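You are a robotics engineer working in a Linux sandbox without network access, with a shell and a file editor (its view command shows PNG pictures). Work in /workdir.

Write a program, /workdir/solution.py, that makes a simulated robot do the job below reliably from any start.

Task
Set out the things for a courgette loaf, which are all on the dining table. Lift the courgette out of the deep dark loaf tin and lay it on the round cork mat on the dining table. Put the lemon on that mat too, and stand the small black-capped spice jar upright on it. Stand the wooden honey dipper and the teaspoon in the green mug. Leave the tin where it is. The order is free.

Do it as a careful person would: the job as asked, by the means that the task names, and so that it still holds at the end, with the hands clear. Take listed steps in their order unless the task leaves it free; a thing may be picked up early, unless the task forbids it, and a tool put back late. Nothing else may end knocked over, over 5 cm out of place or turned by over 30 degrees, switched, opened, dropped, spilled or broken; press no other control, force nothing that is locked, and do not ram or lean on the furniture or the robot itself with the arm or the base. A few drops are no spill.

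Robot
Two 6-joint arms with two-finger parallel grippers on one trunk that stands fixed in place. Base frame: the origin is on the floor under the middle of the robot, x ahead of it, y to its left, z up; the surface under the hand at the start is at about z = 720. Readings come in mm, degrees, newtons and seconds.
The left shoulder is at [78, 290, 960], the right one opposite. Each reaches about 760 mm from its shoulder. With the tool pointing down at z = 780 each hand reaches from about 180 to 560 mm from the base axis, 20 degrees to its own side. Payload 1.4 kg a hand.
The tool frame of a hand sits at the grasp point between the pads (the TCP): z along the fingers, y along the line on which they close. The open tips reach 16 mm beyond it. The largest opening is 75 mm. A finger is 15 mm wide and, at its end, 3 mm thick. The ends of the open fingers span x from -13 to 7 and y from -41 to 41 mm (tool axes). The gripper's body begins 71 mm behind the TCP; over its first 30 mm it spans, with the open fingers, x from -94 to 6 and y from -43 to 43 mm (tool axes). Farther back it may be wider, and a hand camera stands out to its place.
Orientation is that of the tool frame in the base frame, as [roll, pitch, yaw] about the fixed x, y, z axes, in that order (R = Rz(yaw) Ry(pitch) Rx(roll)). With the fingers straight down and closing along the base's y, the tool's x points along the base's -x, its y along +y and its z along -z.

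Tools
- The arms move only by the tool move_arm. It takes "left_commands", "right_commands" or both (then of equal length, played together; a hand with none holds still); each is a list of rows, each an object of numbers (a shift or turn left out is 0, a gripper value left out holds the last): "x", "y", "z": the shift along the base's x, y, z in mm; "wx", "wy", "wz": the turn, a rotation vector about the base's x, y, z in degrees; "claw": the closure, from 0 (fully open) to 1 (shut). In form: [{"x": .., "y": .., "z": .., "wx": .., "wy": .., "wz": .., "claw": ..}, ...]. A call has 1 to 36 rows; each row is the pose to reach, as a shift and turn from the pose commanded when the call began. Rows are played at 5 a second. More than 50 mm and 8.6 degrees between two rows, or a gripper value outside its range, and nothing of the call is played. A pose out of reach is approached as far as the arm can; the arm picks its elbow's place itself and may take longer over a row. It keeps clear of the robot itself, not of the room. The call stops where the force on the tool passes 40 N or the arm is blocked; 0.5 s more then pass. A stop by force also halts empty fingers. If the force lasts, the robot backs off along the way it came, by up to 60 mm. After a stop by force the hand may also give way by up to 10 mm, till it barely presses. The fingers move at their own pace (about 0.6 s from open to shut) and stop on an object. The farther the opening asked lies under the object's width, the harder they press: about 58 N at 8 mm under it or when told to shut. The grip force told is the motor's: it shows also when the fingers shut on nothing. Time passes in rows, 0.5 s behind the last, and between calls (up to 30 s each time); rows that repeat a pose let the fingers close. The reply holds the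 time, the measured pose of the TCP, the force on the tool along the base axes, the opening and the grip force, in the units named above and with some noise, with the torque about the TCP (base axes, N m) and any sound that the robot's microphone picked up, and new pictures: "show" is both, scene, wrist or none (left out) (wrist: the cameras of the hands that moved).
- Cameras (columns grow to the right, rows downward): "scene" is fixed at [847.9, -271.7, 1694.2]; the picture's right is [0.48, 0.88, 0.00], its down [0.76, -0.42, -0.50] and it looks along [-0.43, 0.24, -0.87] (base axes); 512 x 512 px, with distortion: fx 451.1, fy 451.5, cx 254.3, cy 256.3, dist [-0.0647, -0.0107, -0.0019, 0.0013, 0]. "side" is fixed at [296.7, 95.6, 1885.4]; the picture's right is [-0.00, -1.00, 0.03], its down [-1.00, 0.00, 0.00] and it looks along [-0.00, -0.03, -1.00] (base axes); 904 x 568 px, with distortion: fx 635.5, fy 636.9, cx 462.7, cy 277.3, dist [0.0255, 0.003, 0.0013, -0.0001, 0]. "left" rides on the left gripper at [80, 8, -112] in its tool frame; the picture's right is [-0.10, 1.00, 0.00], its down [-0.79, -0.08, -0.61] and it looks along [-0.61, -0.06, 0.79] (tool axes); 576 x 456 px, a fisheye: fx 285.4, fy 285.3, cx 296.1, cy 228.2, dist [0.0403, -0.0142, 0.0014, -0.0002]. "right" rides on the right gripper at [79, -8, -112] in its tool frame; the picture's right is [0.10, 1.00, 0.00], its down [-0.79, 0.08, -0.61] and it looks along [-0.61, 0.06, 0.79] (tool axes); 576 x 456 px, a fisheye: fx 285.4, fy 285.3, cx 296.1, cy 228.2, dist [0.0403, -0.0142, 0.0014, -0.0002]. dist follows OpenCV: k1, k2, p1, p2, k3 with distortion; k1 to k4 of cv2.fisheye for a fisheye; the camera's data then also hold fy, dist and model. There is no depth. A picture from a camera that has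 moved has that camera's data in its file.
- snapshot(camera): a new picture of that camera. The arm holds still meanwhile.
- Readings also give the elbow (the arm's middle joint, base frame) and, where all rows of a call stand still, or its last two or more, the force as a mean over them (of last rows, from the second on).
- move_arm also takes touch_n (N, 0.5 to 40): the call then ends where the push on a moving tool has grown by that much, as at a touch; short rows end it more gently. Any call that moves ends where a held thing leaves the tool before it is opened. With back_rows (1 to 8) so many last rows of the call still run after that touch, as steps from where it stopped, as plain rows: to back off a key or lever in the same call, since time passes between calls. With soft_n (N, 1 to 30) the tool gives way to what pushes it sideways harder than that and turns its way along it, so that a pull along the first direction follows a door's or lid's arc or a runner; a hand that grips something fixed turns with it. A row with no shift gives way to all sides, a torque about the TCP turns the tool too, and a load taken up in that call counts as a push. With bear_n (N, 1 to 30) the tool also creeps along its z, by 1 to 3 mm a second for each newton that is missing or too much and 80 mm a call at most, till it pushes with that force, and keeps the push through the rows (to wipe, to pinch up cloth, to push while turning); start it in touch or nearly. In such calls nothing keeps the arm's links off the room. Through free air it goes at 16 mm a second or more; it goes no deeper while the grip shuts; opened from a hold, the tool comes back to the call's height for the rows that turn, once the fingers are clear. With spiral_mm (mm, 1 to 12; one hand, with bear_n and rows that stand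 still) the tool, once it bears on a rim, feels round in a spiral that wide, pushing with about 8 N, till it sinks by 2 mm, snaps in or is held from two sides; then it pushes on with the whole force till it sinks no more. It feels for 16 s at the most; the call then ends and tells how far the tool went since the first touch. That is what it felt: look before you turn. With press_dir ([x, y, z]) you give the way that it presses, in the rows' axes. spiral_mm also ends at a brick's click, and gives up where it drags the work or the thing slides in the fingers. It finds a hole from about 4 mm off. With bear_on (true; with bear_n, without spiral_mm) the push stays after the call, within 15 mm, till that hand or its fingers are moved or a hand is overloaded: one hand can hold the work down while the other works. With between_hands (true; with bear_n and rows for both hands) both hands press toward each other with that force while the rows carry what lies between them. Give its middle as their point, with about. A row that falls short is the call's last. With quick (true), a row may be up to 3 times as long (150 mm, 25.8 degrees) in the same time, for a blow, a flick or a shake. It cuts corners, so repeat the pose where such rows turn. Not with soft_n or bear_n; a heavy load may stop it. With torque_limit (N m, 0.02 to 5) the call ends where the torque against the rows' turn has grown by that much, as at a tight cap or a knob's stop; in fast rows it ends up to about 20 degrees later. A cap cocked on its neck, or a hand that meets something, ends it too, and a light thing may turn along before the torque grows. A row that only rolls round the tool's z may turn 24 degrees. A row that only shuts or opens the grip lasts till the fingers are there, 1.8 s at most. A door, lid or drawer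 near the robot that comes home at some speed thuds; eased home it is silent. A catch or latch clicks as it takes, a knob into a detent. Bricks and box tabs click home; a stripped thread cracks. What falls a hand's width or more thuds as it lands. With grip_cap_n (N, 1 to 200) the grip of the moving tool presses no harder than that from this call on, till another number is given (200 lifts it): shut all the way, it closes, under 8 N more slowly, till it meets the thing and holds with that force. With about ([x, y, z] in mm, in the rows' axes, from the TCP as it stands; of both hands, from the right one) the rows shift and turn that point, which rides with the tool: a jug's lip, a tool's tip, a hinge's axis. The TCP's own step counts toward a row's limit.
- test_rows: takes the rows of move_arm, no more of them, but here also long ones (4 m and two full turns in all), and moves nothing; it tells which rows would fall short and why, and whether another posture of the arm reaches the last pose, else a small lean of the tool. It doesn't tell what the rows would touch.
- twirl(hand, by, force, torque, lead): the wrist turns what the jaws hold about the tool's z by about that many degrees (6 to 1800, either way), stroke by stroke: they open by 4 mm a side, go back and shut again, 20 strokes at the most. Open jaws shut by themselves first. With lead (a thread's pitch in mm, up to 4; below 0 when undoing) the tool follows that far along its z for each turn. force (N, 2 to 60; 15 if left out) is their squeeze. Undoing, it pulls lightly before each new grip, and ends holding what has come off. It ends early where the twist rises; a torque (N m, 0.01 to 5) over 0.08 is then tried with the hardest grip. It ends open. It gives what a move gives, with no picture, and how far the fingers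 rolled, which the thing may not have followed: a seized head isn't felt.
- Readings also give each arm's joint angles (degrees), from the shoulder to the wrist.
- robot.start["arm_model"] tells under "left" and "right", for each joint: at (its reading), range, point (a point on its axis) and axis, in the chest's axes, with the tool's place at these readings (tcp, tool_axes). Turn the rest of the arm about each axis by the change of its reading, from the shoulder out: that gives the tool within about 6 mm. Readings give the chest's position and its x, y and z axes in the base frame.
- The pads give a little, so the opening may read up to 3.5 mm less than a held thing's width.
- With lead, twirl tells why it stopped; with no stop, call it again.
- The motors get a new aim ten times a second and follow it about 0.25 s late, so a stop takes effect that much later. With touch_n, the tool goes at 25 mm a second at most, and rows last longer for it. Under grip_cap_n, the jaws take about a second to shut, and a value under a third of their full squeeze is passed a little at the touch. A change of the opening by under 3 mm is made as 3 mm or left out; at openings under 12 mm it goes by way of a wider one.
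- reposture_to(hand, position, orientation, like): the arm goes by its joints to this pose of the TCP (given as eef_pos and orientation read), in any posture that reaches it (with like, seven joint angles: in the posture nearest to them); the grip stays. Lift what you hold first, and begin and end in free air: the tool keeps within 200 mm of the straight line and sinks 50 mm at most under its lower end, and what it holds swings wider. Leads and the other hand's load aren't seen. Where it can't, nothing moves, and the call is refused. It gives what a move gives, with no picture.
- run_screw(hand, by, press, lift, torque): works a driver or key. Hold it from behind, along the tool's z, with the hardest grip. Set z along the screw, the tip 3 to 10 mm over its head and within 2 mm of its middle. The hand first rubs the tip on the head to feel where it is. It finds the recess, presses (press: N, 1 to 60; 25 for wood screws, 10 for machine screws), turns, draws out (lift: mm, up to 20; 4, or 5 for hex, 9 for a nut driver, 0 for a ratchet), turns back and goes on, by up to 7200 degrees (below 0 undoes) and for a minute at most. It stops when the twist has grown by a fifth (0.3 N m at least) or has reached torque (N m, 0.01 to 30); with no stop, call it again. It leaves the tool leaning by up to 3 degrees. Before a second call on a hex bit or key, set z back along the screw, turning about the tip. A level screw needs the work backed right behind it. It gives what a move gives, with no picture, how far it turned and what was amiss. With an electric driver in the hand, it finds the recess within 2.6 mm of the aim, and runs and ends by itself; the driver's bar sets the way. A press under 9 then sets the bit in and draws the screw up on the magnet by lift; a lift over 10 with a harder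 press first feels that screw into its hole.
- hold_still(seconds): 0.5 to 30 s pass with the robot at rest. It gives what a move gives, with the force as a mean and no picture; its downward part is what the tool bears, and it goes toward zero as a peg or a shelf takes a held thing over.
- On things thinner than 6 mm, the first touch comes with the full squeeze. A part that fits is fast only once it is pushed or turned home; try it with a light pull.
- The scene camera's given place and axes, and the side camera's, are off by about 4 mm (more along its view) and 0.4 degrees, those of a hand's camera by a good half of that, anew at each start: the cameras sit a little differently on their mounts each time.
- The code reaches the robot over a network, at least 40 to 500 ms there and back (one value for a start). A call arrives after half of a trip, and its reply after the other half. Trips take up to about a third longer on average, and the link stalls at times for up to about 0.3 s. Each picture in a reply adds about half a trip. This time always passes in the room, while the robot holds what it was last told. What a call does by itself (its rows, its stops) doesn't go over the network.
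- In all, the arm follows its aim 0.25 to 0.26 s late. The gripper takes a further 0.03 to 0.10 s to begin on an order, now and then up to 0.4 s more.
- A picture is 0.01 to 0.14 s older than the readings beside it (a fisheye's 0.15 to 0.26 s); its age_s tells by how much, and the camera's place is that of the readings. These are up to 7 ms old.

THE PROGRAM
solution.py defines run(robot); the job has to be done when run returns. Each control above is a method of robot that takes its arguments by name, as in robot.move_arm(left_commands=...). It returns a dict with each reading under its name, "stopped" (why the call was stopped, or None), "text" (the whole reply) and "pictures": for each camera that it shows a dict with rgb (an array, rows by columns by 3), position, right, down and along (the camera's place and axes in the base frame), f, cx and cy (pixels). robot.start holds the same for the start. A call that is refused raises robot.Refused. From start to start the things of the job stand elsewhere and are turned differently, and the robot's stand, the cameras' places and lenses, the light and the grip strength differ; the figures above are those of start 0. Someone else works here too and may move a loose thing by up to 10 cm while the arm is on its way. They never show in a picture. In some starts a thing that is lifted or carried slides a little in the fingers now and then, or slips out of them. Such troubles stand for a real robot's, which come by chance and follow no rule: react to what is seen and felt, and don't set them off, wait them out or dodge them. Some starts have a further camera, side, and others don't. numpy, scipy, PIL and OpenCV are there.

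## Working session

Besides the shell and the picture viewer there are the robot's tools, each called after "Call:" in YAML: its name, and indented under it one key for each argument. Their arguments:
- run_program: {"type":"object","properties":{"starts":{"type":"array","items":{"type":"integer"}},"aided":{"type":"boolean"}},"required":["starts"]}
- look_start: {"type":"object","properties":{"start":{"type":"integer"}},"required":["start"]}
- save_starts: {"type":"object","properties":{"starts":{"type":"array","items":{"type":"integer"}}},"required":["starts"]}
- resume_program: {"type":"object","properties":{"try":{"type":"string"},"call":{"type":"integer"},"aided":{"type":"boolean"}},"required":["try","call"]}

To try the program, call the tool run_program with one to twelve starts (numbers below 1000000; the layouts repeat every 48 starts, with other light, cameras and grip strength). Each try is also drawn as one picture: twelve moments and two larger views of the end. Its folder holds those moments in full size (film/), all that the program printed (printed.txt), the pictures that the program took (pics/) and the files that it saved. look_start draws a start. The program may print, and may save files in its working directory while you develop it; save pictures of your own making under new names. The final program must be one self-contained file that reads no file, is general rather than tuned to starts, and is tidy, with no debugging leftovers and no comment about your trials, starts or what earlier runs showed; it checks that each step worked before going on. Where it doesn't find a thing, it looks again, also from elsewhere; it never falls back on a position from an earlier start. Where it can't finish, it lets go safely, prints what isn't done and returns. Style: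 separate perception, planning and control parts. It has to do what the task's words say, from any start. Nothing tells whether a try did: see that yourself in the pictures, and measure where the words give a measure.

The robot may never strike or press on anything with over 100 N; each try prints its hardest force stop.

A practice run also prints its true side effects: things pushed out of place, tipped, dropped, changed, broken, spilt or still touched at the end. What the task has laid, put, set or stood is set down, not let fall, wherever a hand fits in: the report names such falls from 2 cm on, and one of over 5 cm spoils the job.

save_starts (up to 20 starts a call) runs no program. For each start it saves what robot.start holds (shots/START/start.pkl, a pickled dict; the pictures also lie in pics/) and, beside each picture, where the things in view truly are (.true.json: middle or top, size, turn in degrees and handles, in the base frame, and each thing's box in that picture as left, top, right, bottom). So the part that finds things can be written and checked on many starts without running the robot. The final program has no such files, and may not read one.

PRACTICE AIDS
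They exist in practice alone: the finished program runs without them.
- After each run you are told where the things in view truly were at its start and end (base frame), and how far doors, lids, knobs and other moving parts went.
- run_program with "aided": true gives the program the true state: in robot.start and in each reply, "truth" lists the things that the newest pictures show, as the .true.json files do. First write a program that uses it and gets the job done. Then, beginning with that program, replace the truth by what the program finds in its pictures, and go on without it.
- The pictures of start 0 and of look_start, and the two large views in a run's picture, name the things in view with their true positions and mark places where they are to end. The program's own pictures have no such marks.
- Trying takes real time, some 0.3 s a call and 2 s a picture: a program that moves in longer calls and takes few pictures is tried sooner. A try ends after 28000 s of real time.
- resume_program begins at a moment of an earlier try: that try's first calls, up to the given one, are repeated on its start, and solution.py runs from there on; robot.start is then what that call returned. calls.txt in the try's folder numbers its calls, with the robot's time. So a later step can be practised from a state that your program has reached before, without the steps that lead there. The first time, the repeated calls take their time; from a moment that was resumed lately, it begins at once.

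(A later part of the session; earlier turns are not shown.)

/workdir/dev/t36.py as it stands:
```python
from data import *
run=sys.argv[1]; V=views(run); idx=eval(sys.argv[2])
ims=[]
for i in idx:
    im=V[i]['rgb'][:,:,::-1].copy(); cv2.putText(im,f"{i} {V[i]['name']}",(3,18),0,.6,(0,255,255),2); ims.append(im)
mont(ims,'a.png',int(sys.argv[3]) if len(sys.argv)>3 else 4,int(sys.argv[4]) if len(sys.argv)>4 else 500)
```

Call:
run_program:
  starts: [3042,3090,3138,3024,3066,3039,3049,3063,3033,3034,3054,3064]

```text
start 3042: the program ran to its end; ended at 321 s after 172 calls; force stops 0; side effects: none; picture: runs/031_start3042/film.png
truly, at the start (base frame, mm): courgette middle [370.0, 110.0, 747.0], turned -90.0 degrees; round place mat middle [510.0, -230.0, 723.0], turned -90.0 degrees; lemon middle [203.0, -34.0, 748.0], turned 62.0 degrees; jar of cinnamon middle [494.0, 22.0, 762.0], turned 116.0 degrees; honey dipper middle [528.0, 281.0, 732.0], turned -48.0 degrees; stoneware mug middle [672.0, 160.0, 764.0], turned 17.0 degrees; teaspoon middle [256.0, 121.0, 727.0], turned -97.0 degrees; loaf tin middle [370.0, 110.0, 755.0], turned -90.0 degrees
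truly, at the end (base frame, mm): courgette middle [512.0, -301.0, 749.0], turned -165.0 degrees; round place mat middle [510.0, -230.0, 723.0], turned -90.0 degrees; lemon middle [433.0, -180.0, 754.0], turned 11.0 degrees; jar of cinnamon middle [554.0, -157.0, 768.0], turned 86.0 degrees; honey dipper middle [667.0, 158.0, 786.0], turned 158.0 degrees; stoneware mug middle [672.0, 160.0, 764.0], turned 17.0 degrees; teaspoon middle [652.0, 168.0, 783.0], turned -101.0 degrees
calls 172 views 59 cpu 49

start 3090: the program ran to its end; ended at 296 s after 163 calls; force stops 0; side effects: none; picture: runs/031_start3090/film.png
truly, at the start (base frame, mm): courgette middle [370.0, 110.0, 747.0], turned -90.0 degrees; round place mat middle [510.0, -230.0, 723.0], turned -90.0 degrees; lemon middle [203.0, -34.0, 748.0], turned 62.0 degrees; jar of cinnamon middle [494.0, 22.0, 762.0], turned 116.0 degrees; honey dipper middle [528.0, 281.0, 732.0], turned -48.0 degrees; stoneware mug middle [672.0, 160.0, 764.0], turned 17.0 degrees; teaspoon middle [256.0, 121.0, 727.0], turned -97.0 degrees; loaf tin middle [370.0, 110.0, 755.0], turned -90.0 degrees
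truly, at the end (base frame, mm): courgette middle [510.0, -301.0, 749.0], turned -165.0 degrees; round place mat middle [510.0, -230.0, 723.0], turned -90.0 degrees; lemon middle [442.0, -192.0, 754.0], turned 19.0 degrees; jar of cinnamon middle [560.0, -158.0, 768.0], turned 90.0 degrees; honey dipper middle [668.0, 154.0, 784.0], turned -149.0 degrees; stoneware mug middle [672.0, 160.0, 764.0], turned 17.0 degrees; teaspoon middle [673.0, 172.0, 790.0], turned -149.0 degrees
calls 163 views 58 cpu 47

start 3138: the program ran to its end; ended at 378 s after 168 calls; force stops 0; side effects: none; picture: runs/031_start3138/film.png
truly, at the start (base frame, mm): courgette middle [370.0, 110.0, 747.0], turned -90.0 degrees; round place mat middle [510.0, -230.0, 723.0], turned -90.0 degrees; lemon middle [203.0, -34.0, 748.0], turned 62.0 degrees; jar of cinnamon middle [494.0, 22.0, 762.0], turned 116.0 degrees; honey dipper middle [528.0, 281.0, 732.0], turned -48.0 degrees; stoneware mug middle [672.0, 160.0, 764.0], turned 17.0 degrees; teaspoon middle [256.0, 121.0, 727.0], turned -97.0 degrees; loaf tin middle [370.0, 110.0, 755.0], turned -90.0 degrees
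truly, at the end (base frame, mm): courgette middle [510.0, -298.0, 749.0], turned -165.0 degrees; round place mat middle [510.0, -230.0, 723.0], turned -90.0 degrees; lemon middle [435.0, -179.0, 754.0], turned 11.0 degrees; jar of cinnamon middle [559.0, -159.0, 768.0], turned 85.0 degrees; honey dipper middle [668.0, 151.0, 787.0], turned 142.0 degrees; stoneware mug middle [672.0, 160.0, 764.0], turned 17.0 degrees; teaspoon middle [650.0, 166.0, 783.0], turned -82.0 degrees
calls 168 views 60 cpu 49

start 3024: the program ran to its end; ended at 1019 s after 411 calls; force stops 0; side effects: none; picture: runs/031_start3024/film.png
truly, at the start (base frame, mm): courgette middle [320.0, 110.0, 747.0], turned -90.0 degrees; round place mat middle [460.0, -230.0, 723.0], turned -90.0 degrees; lemon middle [192.0, 9.0, 748.0], turned 132.0 degrees; jar of cinnamon middle [483.0, -5.0, 762.0], turned -145.0 degrees; honey dipper middle [389.0, 338.0, 732.0], turned -171.0 degrees; stoneware mug middle [491.0, 182.0, 764.0], turned -64.0 degrees; teaspoon middle [200.0, 100.0, 727.0], turned 0.0 degrees; loaf tin middle [320.0, 110.0, 755.0], turned -90.0 degrees
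truly, at the end (base frame, mm): courgette middle [462.0, -300.0, 749.0], turned -180.0 degrees; round place mat middle [460.0, -230.0, 723.0], turned -90.0 degrees; lemon middle [391.0, -181.0, 754.0], turned 84.0 degrees; jar of cinnamon middle [509.0, -157.0, 768.0], turned -137.0 degrees; honey dipper middle [491.0, 183.0, 790.0], turned 123.0 degrees; stoneware mug middle [491.0, 182.0, 764.0], turned -64.0 degrees; teaspoon middle [204.0, 24.0, 728.0], turned 5.0 degrees
lemon: something holds the hand back
jar: a move was stopped: stopped in row 4 (right hand): the held thing left the tool; the commanded pose is now the measured one
spoon: it isn't where it was
spoon: there is no room for the hand
spoon: there is no room for the hand
spoon: there is no room for the hand
spoon: there is no room for the hand
spoon: there is no room for the hand
spoon: there is no room for the hand
spoon: there is no room for the hand
spoon: there is no room for the hand
spoon: there is no room for the hand
spoon: there is no room for the hand
spoon: there is no room for the hand
spoon: there is no room for the hand
Not done: spoon
calls 411 views 132 cpu 243

start 3066: the program ran to its end; ended at 1339 s after 566 calls; force stops 0; side effects: none; picture: runs/031_start3066/film.png
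truly, at the start (base frame, mm): courgette middle [370.0, 60.0, 747.0], turned -90.0 degrees; round place mat middle [510.0, -280.0, 723.0], turned -90.0 degrees; lemon middle [261.0, -163.0, 748.0], turned 34.0 degrees; jar of cinnamon middle [548.0, 14.0, 762.0], turned 168.0 degrees; honey dipper middle [368.0, 215.0, 732.0], turned -180.0 degrees; stoneware mug middle [583.0, 177.0, 764.0], turned -9.0 degrees; teaspoon middle [246.0, 31.0, 727.0], turned 86.0 degrees; loaf tin middle [370.0, 60.0, 755.0], turned -90.0 degrees
truly, at the end (base frame, mm): courgette middle [513.0, -352.0, 749.0], turned -165.0 degrees; round place mat middle [510.0, -280.0, 723.0], turned -90.0 degrees; lemon middle [432.0, -232.0, 754.0], turned -15.0 degrees; jar of cinnamon middle [557.0, -207.0, 768.0], turned 168.0 degrees; honey dipper middle [572.0, 166.0, 789.0], turned 115.0 degrees; stoneware mug middle [583.0, 177.0, 764.0], turned -9.0 degrees; teaspoon middle [584.0, 171.0, 788.0], turned 99.0 degrees
jar: it isn't where it was
jar: it isn't where it was
jar: it isn't where it was
jar: it isn't where it was
jar: it isn't where it was
jar: not found
jar: it isn't where it was
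jar: it isn't where it was
jar: it isn't where it was
calls 566 views 253 cpu 260

start 3039: the program ran to its end; ended at 298 s after 173 calls; force stops 0; side effects: none; picture: runs/031_start3039/film.png
truly, at the start (base frame, mm): courgette middle [370.0, 110.0, 747.0], turned -90.0 degrees; round place mat middle [510.0, -230.0, 723.0], turned -90.0 degrees; lemon middle [245.0, -5.0, 748.0], turned 82.0 degrees; jar of cinnamon middle [569.0, 8.0, 762.0], turned 38.0 degrees; honey dipper middle [512.0, 381.0, 732.0], turned -109.0 degrees; stoneware mug middle [633.0, 178.0, 764.0], turned 59.0 degrees; teaspoon middle [250.0, 179.0, 727.0], turned -72.0 degrees; loaf tin middle [370.0, 110.0, 755.0], turned -90.0 degrees
truly, at the end (base frame, mm): courgette middle [510.0, -301.0, 749.0], turned -180.0 degrees; round place mat middle [510.0, -230.0, 723.0], turned -90.0 degrees; lemon middle [445.0, -182.0, 754.0], turned 53.0 degrees; jar of cinnamon middle [558.0, -156.0, 768.0], turned 31.0 degrees; honey dipper middle [634.0, 151.0, 787.0], turned -179.0 degrees; stoneware mug middle [633.0, 178.0, 764.0], turned 59.0 degrees; teaspoon middle [624.0, 150.0, 783.0], turned 115.0 degrees
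calls 173 views 59 cpu 48

start 3049: the program ran to its end; ended at 329 s after 172 calls; force stops 0; side effects: none; picture: runs/031_start3049/film.png
truly, at the start (base frame, mm): courgette middle [370.0, 110.0, 747.0], turned -90.0 degrees; round place mat middle [510.0, -230.0, 723.0], turned -90.0 degrees; lemon middle [255.0, -133.0, 748.0], turned -117.0 degrees; jar of cinnamon middle [529.0, 36.0, 762.0], turned -123.0 degrees; honey dipper middle [558.0, 318.0, 732.0], turned 167.0 degrees; stoneware mug middle [639.0, 192.0, 764.0], turned 138.0 degrees; teaspoon middle [202.0, 50.0, 727.0], turned -91.0 degrees; loaf tin middle [370.0, 110.0, 755.0], turned -90.0 degrees
truly, at the end (base frame, mm): courgette middle [510.0, -302.0, 749.0], turned -179.0 degrees; round place mat middle [510.0, -230.0, 723.0], turned -90.0 degrees; lemon middle [439.0, -176.0, 754.0], turned -119.0 degrees; jar of cinnamon middle [560.0, -157.0, 768.0], turned -157.0 degrees; honey dipper middle [669.0, 178.0, 785.0], turned -141.0 degrees; stoneware mug middle [639.0, 192.0, 764.0], turned 137.0 degrees; teaspoon middle [662.0, 172.0, 783.0], turned 141.0 degrees
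jar: it isn't where it was
calls 172 views 60 cpu 50

start 3063: the program ran to its end; ended at 281 s after 158 calls; force stops 0; side effects: none; picture: runs/031_start3063/film.png
truly, at the start (base frame, mm): courgette middle [370.0, 110.0, 747.0], turned -90.0 degrees; round place mat middle [510.0, -230.0, 723.0], turned -90.0 degrees; lemon middle [271.0, -102.0, 748.0], turned 49.0 degrees; jar of cinnamon middle [521.0, -7.0, 762.0], turned -46.0 degrees; honey dipper middle [519.0, 371.0, 732.0], turned 27.0 degrees; stoneware mug middle [582.0, 255.0, 764.0], turned 90.0 degrees; teaspoon middle [260.0, 116.0, 727.0], turned -90.0 degrees; loaf tin middle [370.0, 110.0, 755.0], turned -90.0 degrees
truly, at the end (base frame, mm): courgette middle [513.0, -300.0, 749.0], turned -165.0 degrees; round place mat middle [510.0, -230.0, 723.0], turned -90.0 degrees; lemon middle [435.0, -183.0, 754.0], turned 31.0 degrees; jar of cinnamon middle [557.0, -159.0, 768.0], turned -46.0 degrees; honey dipper middle [591.0, 248.0, 786.0], turned -82.0 degrees; stoneware mug middle [582.0, 255.0, 764.0], turned 90.0 degrees; teaspoon middle [593.0, 232.0, 783.0], turned 145.0 degrees
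calls 158 views 58 cpu 47

start 3033: the program ran to its end; ended at 286 s after 163 calls; force stops 0; side effects: none; picture: runs/031_start3033/film.png
truly, at the start (base frame, mm): courgette middle [370.0, 160.0, 747.0], turned -90.0 degrees; round place mat middle [510.0, -180.0, 723.0], turned -90.0 degrees; lemon middle [208.0, -3.0, 748.0], turned -50.0 degrees; jar of cinnamon middle [488.0, 46.0, 762.0], turned 78.0 degrees; honey dipper middle [412.0, 414.0, 732.0], turned 31.0 degrees; stoneware mug middle [564.0, 322.0, 764.0], turned 79.0 degrees; teaspoon middle [238.0, 156.0, 727.0], turned -94.0 degrees; loaf tin middle [370.0, 160.0, 755.0], turned -90.0 degrees
truly, at the end (base frame, mm): courgette middle [509.0, -251.0, 749.0], turned -166.0 degrees; round place mat middle [510.0, -180.0, 723.0], turned -90.0 degrees; lemon middle [435.0, -104.0, 754.0], turned -88.0 degrees; jar of cinnamon middle [564.0, -106.0, 768.0], turned 50.0 degrees; honey dipper middle [579.0, 304.0, 787.0], turned -130.0 degrees; stoneware mug middle [564.0, 322.0, 764.0], turned 79.0 degrees; teaspoon middle [572.0, 295.0, 785.0], turned 156.0 degrees
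calls 163 views 58 cpu 47

start 3034: the program ran to its end; ended at 291 s after 160 calls; force stops 0; side effects: none; picture: runs/031_start3034/film.png
truly, at the start (base frame, mm): courgette middle [370.0, 60.0, 747.0], turned -90.0 degrees; round place mat middle [510.0, -280.0, 723.0], turned -90.0 degrees; lemon middle [241.0, -97.0, 748.0], turned -120.0 degrees; jar of cinnamon middle [522.0, -61.0, 762.0], turned 180.0 degrees; honey dipper middle [369.0, 287.0, 732.0], turned 56.0 degrees; stoneware mug middle [604.0, 142.0, 764.0], turned 75.0 degrees; teaspoon middle [212.0, 58.0, 727.0], turned -72.0 degrees; loaf tin middle [370.0, 60.0, 755.0], turned -90.0 degrees
truly, at the end (base frame, mm): courgette middle [513.0, -350.0, 749.0], turned -165.0 degrees; round place mat middle [510.0, -280.0, 723.0], turned -90.0 degrees; lemon middle [438.0, -232.0, 754.0], turned -167.0 degrees; jar of cinnamon middle [561.0, -208.0, 768.0], turned 171.0 degrees; honey dipper middle [605.0, 112.0, 787.0], turned 69.0 degrees; stoneware mug middle [604.0, 142.0, 764.0], turned 75.0 degrees; teaspoon middle [608.0, 135.0, 784.0], turned -125.0 degrees
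calls 160 views 57 cpu 47

start 3054: the program ran to its end; ended at 333 s after 198 calls; force stops 0; side effects: none; picture: runs/031_start3054/film.png
truly, at the start (base frame, mm): courgette middle [470.0, 110.0, 747.0], turned -90.0 degrees; round place mat middle [610.0, -230.0, 723.0], turned -90.0 degrees; lemon middle [358.0, -187.0, 748.0], turned 32.0 degrees; jar of cinnamon middle [581.0, 26.0, 762.0], turned -100.0 degrees; honey dipper middle [638.0, 260.0, 732.0], turned 136.0 degrees; stoneware mug middle [630.0, 131.0, 764.0], turned -90.0 degrees; teaspoon middle [310.0, 36.0, 727.0], turned -93.0 degrees; loaf tin middle [470.0, 110.0, 755.0], turned -90.0 degrees
truly, at the end (base frame, mm): courgette middle [613.0, -278.0, 749.0], turned -135.0 degrees; round place mat middle [610.0, -230.0, 723.0], turned -90.0 degrees; lemon middle [539.0, -184.0, 754.0], turned 80.0 degrees; jar of cinnamon middle [639.0, -132.0, 768.0], turned -105.0 degrees; honey dipper middle [629.0, 133.0, 786.0], turned 135.0 degrees; stoneware mug middle [630.0, 131.0, 764.0], turned -90.0 degrees; teaspoon middle [653.0, 160.0, 791.0], turned -170.0 degrees
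calls 198 views 68 cpu 52

start 3064: the program ran to its end; ended at 365 s after 203 calls; force stops 0; side effects: none; picture: runs/031_start3064/film.png
truly, at the start (base frame, mm): courgette middle [370.0, 60.0, 747.0], turned -90.0 degrees; round place mat middle [510.0, -280.0, 723.0], turned -90.0 degrees; lemon middle [220.0, -181.0, 748.0], turned -166.0 degrees; jar of cinnamon middle [487.0, 66.0, 762.0], turned 98.0 degrees; honey dipper middle [417.0, 238.0, 732.0], turned -179.0 degrees; stoneware mug middle [606.0, 210.0, 764.0], turned 144.0 degrees; teaspoon middle [259.0, 147.0, 727.0], turned 83.0 degrees; loaf tin middle [370.0, 60.0, 755.0], turned -90.0 degrees
truly, at the end (base frame, mm): courgette middle [511.0, -350.0, 749.0], turned -179.0 degrees; round place mat middle [510.0, -280.0, 723.0], turned -90.0 degrees; lemon middle [440.0, -228.0, 754.0], turned -119.0 degrees; jar of cinnamon middle [559.0, -208.0, 768.0], turned 47.0 degrees; honey dipper middle [627.0, 186.0, 786.0], turned 162.0 degrees; stoneware mug middle [606.0, 210.0, 764.0], turned 144.0 degrees; teaspoon middle [622.0, 188.0, 782.0], turned 94.0 degrees
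spoon: a move was stopped: stopped in row 5 (left hand): the held thing left the tool; the commanded pose is now the measured one
spoon: it slipped from the fingers
calls 203 views 70 cpu 55
```

```bash
cd /workdir; cut -c1-190 runs/031_start3024/log.txt | grep -v "  look left$\|  look right$" | sed -n 15,175p
```

```text
c10 v3   path least gap -40.9
c11 v3   arrived [-1.3  0.9 -0.1]
c11 v3   standoff empty [ 48.5 -48.5  13.7] -40.3 29.9
c12 v3   path least gap 29.6
c13 v3   arrived [1.6 1.5 0.6]
c13 v3   visit right [ 500. -160.  720.]
c14 v4   path least gap 50.0
c15 v4   arrived [-4.1  0.6 -3.2]
c15 v4   visit right [470.  60. 720.]
c16 v5   path least gap 50.0
c17 v5   arrived [-0.3  0.2 -0.3]
c17 v5   visit right [270. -20. 720.]
c18 v6   look
c18 v6 courgette right grasps 475 spots 760 cost 3.4 hold [-2.1 -0.1  3.1] axis [ 98.   -0.  -20.1] open 60.5
c18 v6   path least gap 25.8
c19 v6   arrived [-1.2 -1.6 -3.1]
c20 v6   no registration
c21 v7   miss [0.8 0.2 1.3]
c22 v7   no registration
c23 v8   miss [-0.8 -0.4  0.2]
c24 v8   no registration
c25 v9   gripped 41.8 13.8
c27 v9   miss [0.7 2.4 0.6]
c29 v11   look right scene
c29 v11   load courgette [ 5.4 -0.   0.3] [ 98.   -0.  -20.1] width 41.8 z 818.8 865.8
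c29 v11   place 760 [ 461.1 -298.1  749.5] [-100.    0.    0.]
c29 v11   path least gap 41.1
c30 v11   arrived [-1.5  0.   2. ]
c32 v13   look right scene
c32 v13   load courgette [ 5.4 -0.   0.3] [ 98.   -0.  -20.1] width 41.6 z 770.1 817.1
c39 v13   landed None [ 1.7  1.1 -0.1] [1.5, -1.2, -4.3]
c43 v15   look right scene
c43 v15 lemon right grasps 0 spots 1050 cost inf
c43 v15   path least gap -39.9
c44 v15   arrived [ 4.7 -0.1 10.3]
c44 v15 lemon left grasps 0 spots 1050 cost inf
c44 v15 lemon right grasps 0 spots 610 cost inf
c44 v15 lemon left grasps 0 spots 2124 cost inf
c44 v15 lemon right grasps 175 spots 1050 cost 12.7 hold [3.8 0.5 2. ] axis [96.1 -0.  27.6] open 74.8
c44 v15   standoff in [19.6  0.   3.9] 10.8 30.4
c44 v15   standoff empty [ 48.5 -48.5  13.7] -43.6 26.9
c45 v15   path least gap 26.3
c46 v15   arrived [-0.1 -0.   3.6]
c48 v16   miss [ 0.8 -0.4 -0.9]
c49 v16   miss [ 1.2 -2.1 -1.8]
c51 v17   miss [ 0.8 -1.  -1.9]
c52 v17   no registration
c55 v18 SETBACK something holds the hand back
c56 v18   standoff empty [14.1  0.  14.1] 14.6 28.3
c57 v18   path least gap 29.3
c58 v18   arrived [ 0.9 -1.4 -2.8]
c58 v18   visit right [193.   14.7 748.8]
c60 v20   look right scene
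c60 v20 lemon right grasps 3 spots 1048 cost 15.5 hold [-9.1 -1.1  3.5] axis [-96.2   0.  -27.3] open 75.0
c60 v20   standoff in [19.6  0.   3.9] 10.3 29.7
c60 v20   path least gap 29.7
c61 v20   arrived [ 1.6 -2.2 -1.1]
c63 v21   miss [ 1.   0.2 -0.5]
c64 v21   miss [1.3 1.9 0.3]
c66 v22   miss [0.8 0.8 0.7]
c67 v22   no registration
c73 v23   miss [ 0.2 -3.2 -4.8]
c74 v23   no registration
c80 v24   miss [ 0.2 -3.3 -4.8]
c81 v24   gripped 58.1 6.2
c83 v24   miss [-1.9  2.6  2.3]
c85 v26   look right scene
c85 v26   load lemon [-11.   -0.    3.4] [-96.2   0.  -27.3] width 58.1 z 766.0 823.6
c85 v26   place 1046 [ 389.5 -178.7  754.8] [ 25.9 -96.6   0. ]
c85 v26   standoff loaded [26.  0. 65.] 1.6 27.3
c86 v26   path least gap 40.3
c87 v26   arrived [-4.4 -0.1 -0.8]
c89 v28   look right scene
c89 v28   load lemon [-11.   -0.    3.4] [-96.2   0.  -27.3] width 58.1 z 770.7 828.3
c95 v28   landed None [1.9 3.5 4.8] [0.1, -0.8, -0.7]
c99 v30   look right scene
c99 v30 jar right grasps 500 spots 864 cost 0.2 hold [ 0.5 -0.   8.9] axis [ 46.4   0.  -88.6] open 75.0
c99 v30   path least gap 26.4
c100 v30   arrived [-0.4  4.2  2.4]
c106 v31   miss [ 0.  -0.3 -2.2]
c109 v32   miss [-0.3 -0.8  1. ]
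c111 v33   gripped 43.4 16.7
c112 v33   miss [3.2 1.6 3.2]
c114 v35   look right scene
c114 v35   load jar [-8.4  0.  -4.9] [ 46.4   0.  -88.6] width 43.4 z 761.0 846.5
c114 v35   place 864 [ 509.3 -155.   768.5] [  0.   0. 100.]
c114 v35   path least gap 50.0
c115 v35   says stopped in row 4 (right hand): the held thing left the tool; the commanded pose is now the measured one
c115 v35 SETBACK a move was stopped: stopped in row 4 (right hand): the held thing left the tool; the commanded pose is now the measured one
c117 v35   path least gap 50.0
c118 v35   arrived [-0.4  0.   1.8]
c118 v35   visit right [501.8 -62.6 768.5]
c120 v37   look right scene
c120 v37 jar right grasps 500 spots 840 cost 0.2 hold [-7.2  0.  -5.4] axis [-44.5  -0.  -89.6] open 75.0
c120 v37   path least gap 30.6
c121 v37   arrived [-0.5  0.4  0.4]
c123 v38   miss [-0.8 -1.5 -0.5]
c126 v39   miss [-2.5 -1.  -0.3]
c128 v40   gripped 43.4 15.6
c129 v40   miss [1.6 2.1 5. ]
c131 v42   look right scene
c131 v42   load jar [-7.6  0.  -5.4] [-44.5  -0.  -89.6] width 43.4 z 759.1 844.8
c131 v42   place 840 [ 509.4 -155.   768.5] [  0.   0. 100.]
c131 v42   path least gap 50.0
c132 v42   arrived [-1.7  0.8  4.3]
c134 v44   look right scene
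c134 v44   load jar [-7.6  0.  -5.4] [-44.5  -0.  -89.6] width 43.4 z 775.3 860.7
c141 v44   landed None [1.  2.7 0.4] [-4.1, -1.0, -1.4]
c145 v46   look right scene
c145 v46   standoff empty [ 0.  0. 20.] 18.5 29.2
c146 v46   path least gap -39.4
c147 v46   arrived [0.3 6.1 6.8]
c147 v46 dipper left grasps 500 spots 6912 cost 0.7 hold [-38.6  -0.   10.8] axis [98.2 -0.  19. ] open 36.4
c147 v46   standoff empty [48.5 48.5 13.7] -40.9 28.6
c148 v46   path least gap 29.0
c149 v46   arrived [ 2.1 -0.   0.1]
c152 v47   miss [-0.7 -0.3 -0.1]
c154 v48   miss [1.6 0.8 1.1]
c157 v49   gripped 7.7 26.2
c159 v49   miss [-1.6  0.8 -0.9]
c161 v51   look left scene
c161 v51   load dipper [35.3 -0.  15.5] [98.2 -0.  19. ] width 7.7 z 765.4 789.7
c161 v51   place 6912 [487.8 195.2 793.9] [-14.6  25.3 -95.6]
c161 v51   path least gap 43.3
c162 v51   arrived [-2.4 -1.7 -0.1]
c164 v53   look left scene
c164 v53   load dipper [35.3 -0.  15.5] [98.2 -0.  19. ] width 7.5 z 838.7 973.5
c164 v53   in hand  head moved [-1.8 -3.8  7.4]
c165 v53   miss [1.5 0.8 1.6]
c168 v55   look left scene
c168 v55   load dipper [34.6 -1.4 18.2] [96.6 -3.5 25.8] width 7.5 z 783.7 920.8
c170 v55   stood [-3.2  2.7 -1.6] [-3.3, 0.0, -0.2]
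c172 v55   path least gap 35.2
c173 v55   arrived [-0.4 -1.2 -1.6]
c173 v55   visit left [494.6 189.5 784.8]
c175 v57   in mug dipper [ -8.1  54.1 -83.7]
c175 v57   look left scene
c175 v57 spoon left grasps 0 spots 6912 cost inf
c175 v57   path least gap -39.8
c177 v57   arrived [ 0.8 -2.1  0. ]
c177 v57 spoon right grasps 0 spots 6912 cost inf
c177 v57 spoon left grasps 0 spots 2508 cost inf
c177 v57 spoon right grasps 0 spots 663 cost inf
c177 v57 spoon left drag 2.0 [26.4 -0.5  9.1] [ 99.   -0.  -14.1] [  -0. -250.    0.]
c177 v57   standoff empty [48.5 48.5 13.7] -42.2 27.2
c178 v57   path least gap 24.1
c179 v57   arrived [-0.3 -1.2  0.6]
c182 v58   miss [-0.5 -1.1  0.4]
c184 v59   miss [ 0.3 -0.9  0.6]
c185 v59   no registration
c189 v60   standoff empty [39.2  0.   7.8] -8.5 31.5
c190 v60   path least gap -39.5
c191 v60   arrived [-6.9 -3.4  0.4]
c191 v60   standoff empty [ 48.5 -48.5  13.7] -47.0 23.1
c192 v60   path least gap 20.2
c193 v60   arrived [-2.4  0.7  3.3]
c193 v60   visit right [ 219.4 -121.9  726.7]
c195 v62   look right scene doubted ['spoon'] unseen ['spoon']
c195 v62   path least gap 40.9
c196 v62   arrived [0.5 1.4 0.7]
c196 v62   visit right [ 219.4 -121.9  726.7]
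```

View /workdir/runs/031_start3024/film.png

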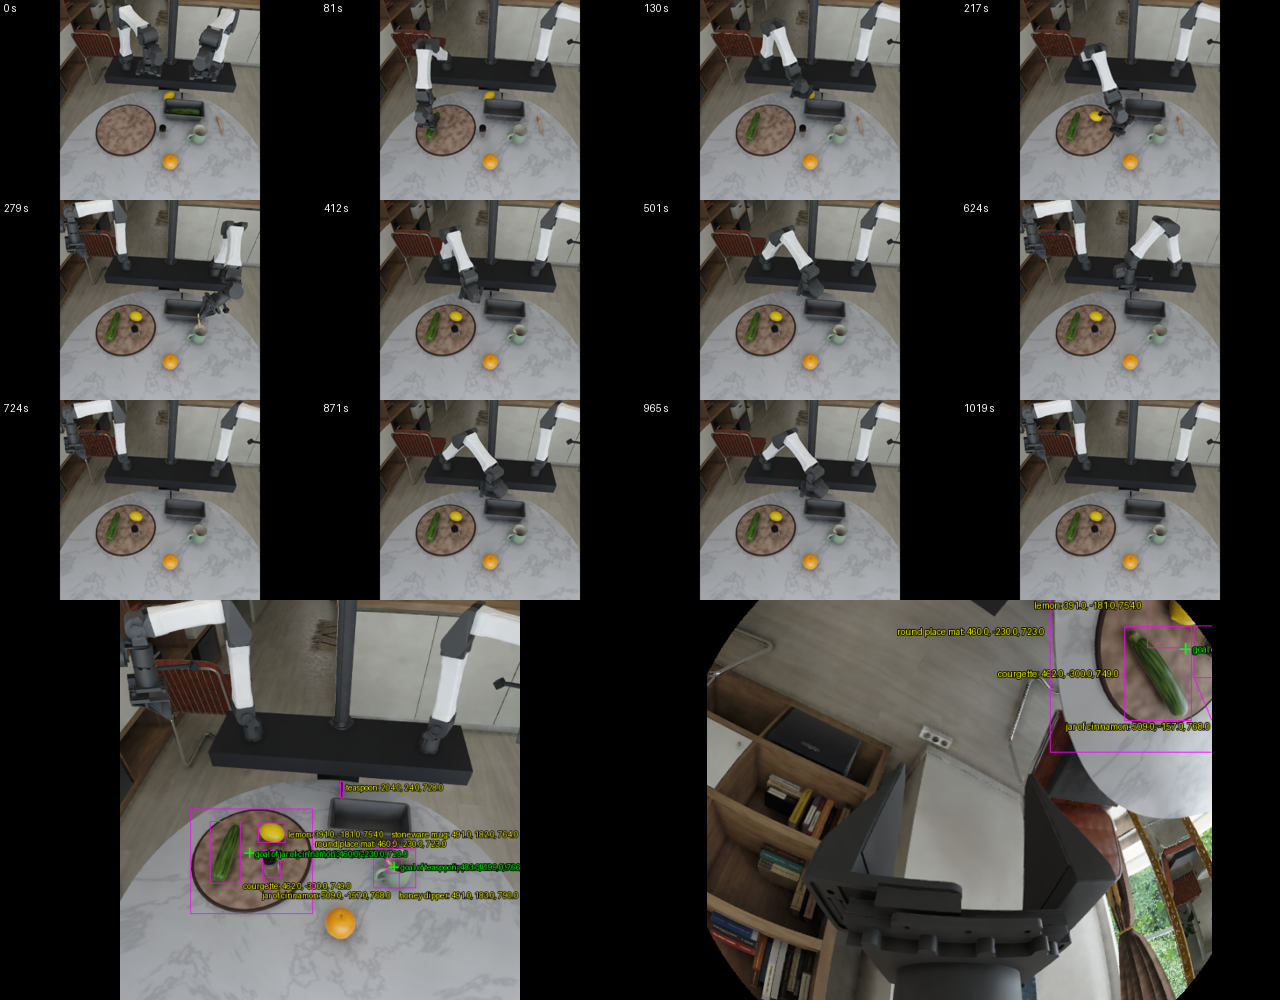

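```bash
cd /workdir; cut -c1-190 runs/031_start3024/log.txt | grep -v "  look left$\|  look right$\|path least\|arrived\|standoff empty .* -4" | awk '/^c19[5-9]|^c2/' | head -120
```

```text
c20 v6   no registration
c21 v7   miss [0.8 0.2 1.3]
c22 v7   no registration
c23 v8   miss [-0.8 -0.4  0.2]
c24 v8   no registration
c25 v9   gripped 41.8 13.8
c27 v9   miss [0.7 2.4 0.6]
c29 v11   look right scene
c29 v11   load courgette [ 5.4 -0.   0.3] [ 98.   -0.  -20.1] width 41.8 z 818.8 865.8
c29 v11   place 760 [ 461.1 -298.1  749.5] [-100.    0.    0.]
c195 v62   look right scene doubted ['spoon'] unseen ['spoon']
c196 v62   visit right [ 219.4 -121.9  726.7]
c198 v64   look right scene
c199 v64 spoon left grasps 0 spots 6912 cost inf
c199 v64 spoon right grasps 0 spots 6912 cost inf
c199 v64 spoon left grasps 0 spots 2508 cost inf
c199 v64 spoon right grasps 0 spots 665 cost inf
c199 v64 spoon left drag 2.2 [18.3  0.3  9. ] [-99.8  -0.    6.3] [  26.  -147.7    0. ]
c203 v65   miss [ 1.4 -0.6 -0.4]
c204 v65   no registration
c205 v66   miss [-0.2 -0.3 -0.2]
c206 v66   no registration
c209 v67   standoff empty [14.1  0.  14.1] 15.7 30.6
c213 v67   visit right [235.2 -70.  726.7]
c215 v69   look right scene
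c216 v69 spoon left grasps 0 spots 6912 cost inf
c216 v69 spoon right grasps 0 spots 6912 cost inf
c216 v69 spoon left grasps 0 spots 2508 cost inf
c216 v69 spoon right grasps 0 spots 664 cost inf
c216 v69 spoon left drag 2.8 [11.3  0.3  9.1] [-99.2  -0.   12.3] [  51.3 -141.     0. ]
c219 v70 SETBACK it isn't where it was
c223 v70   visit right [200.3  25.5 726.7]
c225 v72   look right scene
c226 v72 spoon left grasps 0 spots 6912 cost inf
c226 v72 spoon right grasps 0 spots 6912 cost inf
c226 v72 spoon left grasps 0 spots 2504 cost inf
c226 v72 spoon right grasps 0 spots 664 cost inf
c226 v72 spoon left drag 2.3 [25.6  0.   9. ] [99.6 -0.  -9.1] [  51.3 -141.     0. ]
c226 v72   standoff in [3.7 0.  9.3] 19.8 28.9
c230 v73   miss [-0.3  1.9 -1.3]
c231 v73   miss [-0.3 -0.7 -1. ]
c233 v74   miss [ 0.5 -1.3 -0.3]
c234 v75 SETBACK there is no room for the hand
c235 v75   standoff empty [19.6  0.   3.9] 7.9 27.2
c239 v75   visit right [199.4  27.2 726.7]
c241 v77   look right scene
c242 v77 spoon left grasps 0 spots 6912 cost inf
c242 v77 spoon right grasps 0 spots 6912 cost inf
c242 v77 spoon left grasps 0 spots 2502 cost inf
c242 v77 spoon right grasps 0 spots 666 cost inf
c242 v77 spoon left drag 2.6 [31.2  0.5  9.1] [ 99.2  -0.  -12.2] [  51.3 -141.     0. ]
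c242 v77   standoff in [ 0.  0. 20.] 16.1 31.7
c246 v78   miss [ 1.6 -0.9  0.7]
c247 v78   miss [ 0.3 -0.2 -0.9]
c248 v79 SETBACK there is no room for the hand
c249 v79   standoff empty [19.6  0.   3.9] 10.2 29.9
c253 v79   visit right [199.7  25.7 726.7]
c255 v81   look right scene
c257 v82   look scene
c257 v82 spoon left grasps 0 spots 6912 cost inf
c257 v82 spoon right grasps 0 spots 6912 cost inf
c257 v82 spoon left grasps 0 spots 2498 cost inf
c257 v82 spoon right grasps 0 spots 666 cost inf
c257 v82 spoon left drag 2.3 [13.4  0.3  9.1] [-99.4  -0.   11. ] [  26.  -147.7    0. ]
c261 v83   miss [ 0.9 -0.1  0.4]
c262 v84 SETBACK there is no room for the hand
c263 v84   standoff empty [19.6  0.   3.9] 8.2 27.8
c267 v84   visit right [197.5  25.6 726.7]
c269 v86   look right scene
c270 v86 spoon left grasps 0 spots 6912 cost inf
c270 v86 spoon right grasps 0 spots 6912 cost inf
c270 v86 spoon left grasps 0 spots 2500 cost inf
c270 v86 spoon right grasps 0 spots 666 cost inf
c270 v86 spoon left drag 1.9 [25.8 -0.   9. ] [99.7 -0.  -7.3] [  51.3 -141.     0. ]
c274 v87   miss [ 1.2 -1.  -0.2]
c276 v88   miss [ 0.4 -0.7  0.2]
c277 v88   no registration
c277 v89 SETBACK there is no room for the hand
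c278 v89   standoff empty [28.3  0.  28.3] -2.9 34.6
c282 v89   visit right [198.2  26.6 726.7]
c284 v91   look right scene
c285 v91 spoon left grasps 0 spots 6912 cost inf
c285 v91 spoon right grasps 0 spots 6912 cost inf
c285 v91 spoon left grasps 0 spots 2501 cost inf
c285 v91 spoon right grasps 0 spots 668 cost inf
c285 v91 spoon left drag 2.3 [25.6 -0.1  9. ] [99.7 -0.  -7.9] [  51.3 -141.     0. ]
c289 v92   miss [ 0.  -0.8 -0.5]
c291 v93   miss [0.3 0.1 0.4]
c292 v93   no registration
c292 v94 SETBACK there is no room for the hand
c293 v94   standoff empty [28.3  0.  28.3] -1.7 35.8
c297 v94   visit right [197.4  26.4 726.7]
c299 v96   look right scene
```

```bash
cd /workdir; cut -c1-190 runs/031_start3066/log.txt | grep -v "  look left$\|  look right$\|path least\|arrived\|standoff empty .* -4\| miss " | sed -n 18,110p
```

```text
c43 v15   look right scene
c43 v15 lemon right grasps 270 spots 1038 cost 0.8 hold [ 6.1 -0.2 -2. ] axis [100.    0.    0.4] open 75.0
c50 v18   gripped 55.5 7.0
c53 v20   look right scene
c53 v20   load lemon [-6.9 -0.  -2.5] [100.    0.    0.4] width 55.5 z 765.4 823.0
c53 v20   place 1034 [ 437.7 -232.9  754.8] [-96.6  25.9   0. ]
c56 v22   look right scene
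c56 v22   load lemon [-6.9 -0.  -2.5] [100.    0.    0.4] width 55.5 z 769.7 827.3
c63 v22   landed None [-2.7  1.   1.3] [-5.6, -0.3, -0.7]
c67 v24   look right scene
c67 v24 jar right grasps 500 spots 888 cost 0.4 hold [-7.5 -1.8 -3.6] axis [-59.4  -0.  -80.5] open 75.0
c69 v25   look right doubted ['jar']
c69 v25 SETBACK it isn't where it was
c71 v25   visit right [548.4  12.1 762.5]
c73 v27   look right scene doubted ['jar']
c74 v27   visit right [548.4  12.1 762.5]
c76 v29   look right scene doubted ['jar']
c79 v30   look scene doubted ['jar']
c81 v30   visit right [548.4  12.1 762.5]
c83 v32   look right scene doubted ['jar']
c86 v32   visit left [540. 260. 720.]
c88 v34   look left scene doubted ['jar']
c89 v34   visit left [400.  60. 720.]
c91 v36   look left scene doubted ['jar']
c92 v36   visit left [270. 200. 720.]
c94 v38   look left scene doubted ['jar']
c97 v38   visit right [ 500. -160.  720.]
c99 v40   look right scene doubted ['jar']
c102 v40   visit left [470.  60. 720.]
c104 v42   look left scene
c105 v42 jar right grasps 500 spots 888 cost 7.7 hold [-4.3  5.1 12.2] axis [-83.7   0.  -54.7] open 68.6
c108 v43   look right doubted ['jar']
c108 v43 SETBACK it isn't where it was
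c110 v43   visit right [ 575.8 -131.7  748. ]
c112 v45   look right scene doubted ['jar']
c113 v45   visit right [ 575.8 -131.7  748. ]
c115 v47   look right scene doubted ['jar']
c118 v48   look scene doubted ['jar']
c120 v48   visit right [ 575.8 -131.7  748. ]
c122 v50   look right scene doubted ['jar']
c125 v50   visit left [540. 260. 720.]
c127 v52   look left scene doubted ['jar']
c128 v52   visit left [400.  60. 720.]
c130 v54   look left scene doubted ['jar']
c131 v54   visit left [270. 200. 720.]
c133 v56   look left scene
c134 v56 jar right grasps 352 spots 888 cost 0.2 hold [-8.3 -4.4 -0.1] axis [-56.   -0.  -82.9] open 73.9
c137 v57   look right doubted ['jar']
c137 v57 SETBACK it isn't where it was
c139 v57   visit right [ 593.3 -158.4  768.5]
c141 v59   look right scene doubted ['jar']
c142 v59   visit right [ 593.3 -158.4  768.5]
c144 v61   look right scene doubted ['jar']
c146 v62   look scene doubted ['jar']
c148 v62   visit right [ 593.3 -158.4  768.5]
c150 v64   look right scene doubted ['jar']
c153 v64   visit left [540. 260. 720.]
c155 v66   look left scene doubted ['jar']
c156 v66   visit left [400.  60. 720.]
c158 v68   look left scene doubted ['jar']
c159 v68   visit left [270. 200. 720.]
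c161 v70   look left scene doubted ['jar']
c164 v70   visit right [ 500. -160.  720.]
c166 v72   look right scene doubted ['jar']
c169 v72   visit left [470.  60. 720.]
c171 v74   look left scene doubted ['jar']
c174 v74   visit right [270. -20. 720.]
c176 v76   look right scene doubted ['jar']
c177 v76   standoff empty [48.5 48.5 13.7] -39.7 30.2
c179 v76   visit left [380. 330. 720.]
c181 v78   look left scene doubted ['jar']
c182 v78   visit left [650. 120. 720.]
c184 v80   look left scene doubted ['jar']
c187 v80   visit right [ 350. -260.  720.]
c189 v82   look right scene
c189 v82 jar right grasps 345 spots 888 cost 0.2 hold [-8.1 -4.4 -2. ] axis [-51.2  -0.  -85.9] open 75.0
c191 v83 SETBACK it isn't where it was
c193 v83   visit right [569.7 -88.5 742. ]
c195 v85   look right scene doubted ['jar']
c196 v85   visit right [569.7 -88.5 742. ]
c198 v87   look right scene doubted ['jar']
c200 v88   look scene doubted ['jar']
c202 v88   visit right [569.7 -88.5 742. ]
c204 v90   look right scene doubted ['jar']
c205 v90   standoff empty [48.5 48.5 13.7] -39.7 30.2
c207 v90   visit left [540. 260. 720.]
c209 v92   look left scene doubted ['jar']
c210 v92   visit left [400.  60. 720.]
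c212 v94   look left scene doubted ['jar']
c213 v94   visit left [270. 200. 720.]
c215 v96   look left scene doubted ['jar']
c218 v96   visit right [ 500. -160.  720.]
c220 v98   look right scene doubted ['jar']
```

```bash
cd /workdir/dev; python3 t36.py 031_start3066 "[0,4,5,24,25,26,28,35,41,42,55,56]" 4 520; grep -n "no registration" ../runs/031_start3066/log.txt | wc -l; grep "no registration" ../runs/031_start3066/log.txt | cut -d' ' -f2 | tr '\n' ' '; grep -v "path least\|arrived\|standoff empty .* -4\| miss \|doubted \['jar'\]\|visit" ../runs/031_start3066/log.txt | cut -c1-170 | sed -n 45,110p
```

```text
4
v8 v162 v163 v167 c234 v103 SETBACK it isn't where it was
c265 v118   standoff empty [48.5 48.5 13.7] -39.5 30.4
c269 v120   look left scene
c269 v120 dipper left grasps 500 spots 6912 cost 2.4 hold [-26.9  -3.2  12.9] axis [99.9 -0.   5.4] open 29.1
c277 v123   gripped 7.2 36.9
c281 v125   load dipper [28.2  0.  15.2] [99.9 -0.   5.4] width 7.2 z 765.3 788.9
c281 v125   place 6912 [569.  172.8 793.9] [-14.6  25.3 -95.6]
c281 v125   standoff loaded [ 0.  19.6  3.9] 13.5 33.1
c285 v127   load dipper [28.2  0.  15.2] [99.9 -0.   5.4] width 7.2 z 835.6 970.4
c285 v127   in hand  head moved [-0.3  0.   3.6]
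c289 v129   load dipper [28.1  0.  16.3] [99.6 -0.   8.8] width 7.2 z 786.1 922.2
c291 v129   stood [-0.4  0.6 -0. ] [-0.2, 0.3, -0.2]
c298 v131   in mug dipper [-39.   38.3 -83.7]
c324 v144   standoff empty [48.5 48.5 13.7] -38.7 31.3
c357 v160 spoon left grasps 500 spots 6912 cost 2.6 hold [-24.6  -0.4   9.7] axis [100.   -0.    0.6] open 35.1
c364 v162   no registration
c366 v163   gripped 6.8 34.3
c369 v163   no registration
c370 v165   look left scene
c370 v165   load spoon [26.2 -0.   9.8] [100.   -0.    0.6] width 6.8 z 765.2 786.6
c370 v165   place 6912 [578.  180.1 795.9] [ -8.7  15.  -98.5]
c373 v167   load spoon [26.2 -0.   9.8] [100.   -0.    0.6] width 6.5 z 831.3 969.8
c373 v167   in hand  head moved [0. 0. 0.]
c377 v167   no registration
c378 v169   load spoon [26.2 -0.   9.8] [100.   -0.    0.6] width 6.5 z 783.0 921.5
c380 v169   stood [1.  1.2 0.7] [0.2, -0.5, 0.0]
c385 v171   in mug spoon [-34.8  42.2 -83.7]
c417 v187   standoff empty [48.5 48.5 13.7] -38.4 31.6
c421 v189   look left scene
c422 v189 jar right grasps 342 spots 888 cost 0.2 hold [-7.4 -4.4  1.3] axis [-53.7  -0.  -84.3] open 75.0
c425 v190 SETBACK it isn't where it was
c459 v207   look left scene
c460 v207 jar right grasps 356 spots 888 cost 0.2 hold [-7.2 -1.6  4.1] axis [-55.4  -0.  -83.3] open 74.4
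c463 v208 SETBACK it isn't where it was
c476 v215   look right scene
c476 v215 jar right grasps 500 spots 888 cost inf
c477 v215 jar left grasps 393 spots 888 cost 23.2 hold [-3.7  6.2 12.1] axis [-83.9  -0.  -54.4] open 59.0
c480 v216   look left
c482 v217 SETBACK it isn't where it was
c538 v242   look right scene
c538 v242 jar right grasps 462 spots 888 cost 4.1 hold [ 5.4 -0.2  1.1] axis [ 68.7  -0.  -72.6] open 68.6
c540 v243   look right
c543 v244   look right
c545 v245   look right
c546 v245   gripped 43.7 16.0
c549 v247   look right scene
c549 v247   load jar [-3.3  0.   1.8] [ 68.7  -0.  -72.6] width 43.7 z 762.6 806.6
c549 v247   place 888 [ 558.4 -208.5  768.5] [  0.   0. 100.]
c552 v249   look right scene
c552 v249   load jar [-3.3  0.   1.8] [ 68.7  -0.  -72.6] width 43.7 z 765.3 851.2
c559 v249   landed None [0.1 0.1 1.5] [-4.7, -2.7, 0.0]
c563 v251   look right scene
c566 v252   look scene
```

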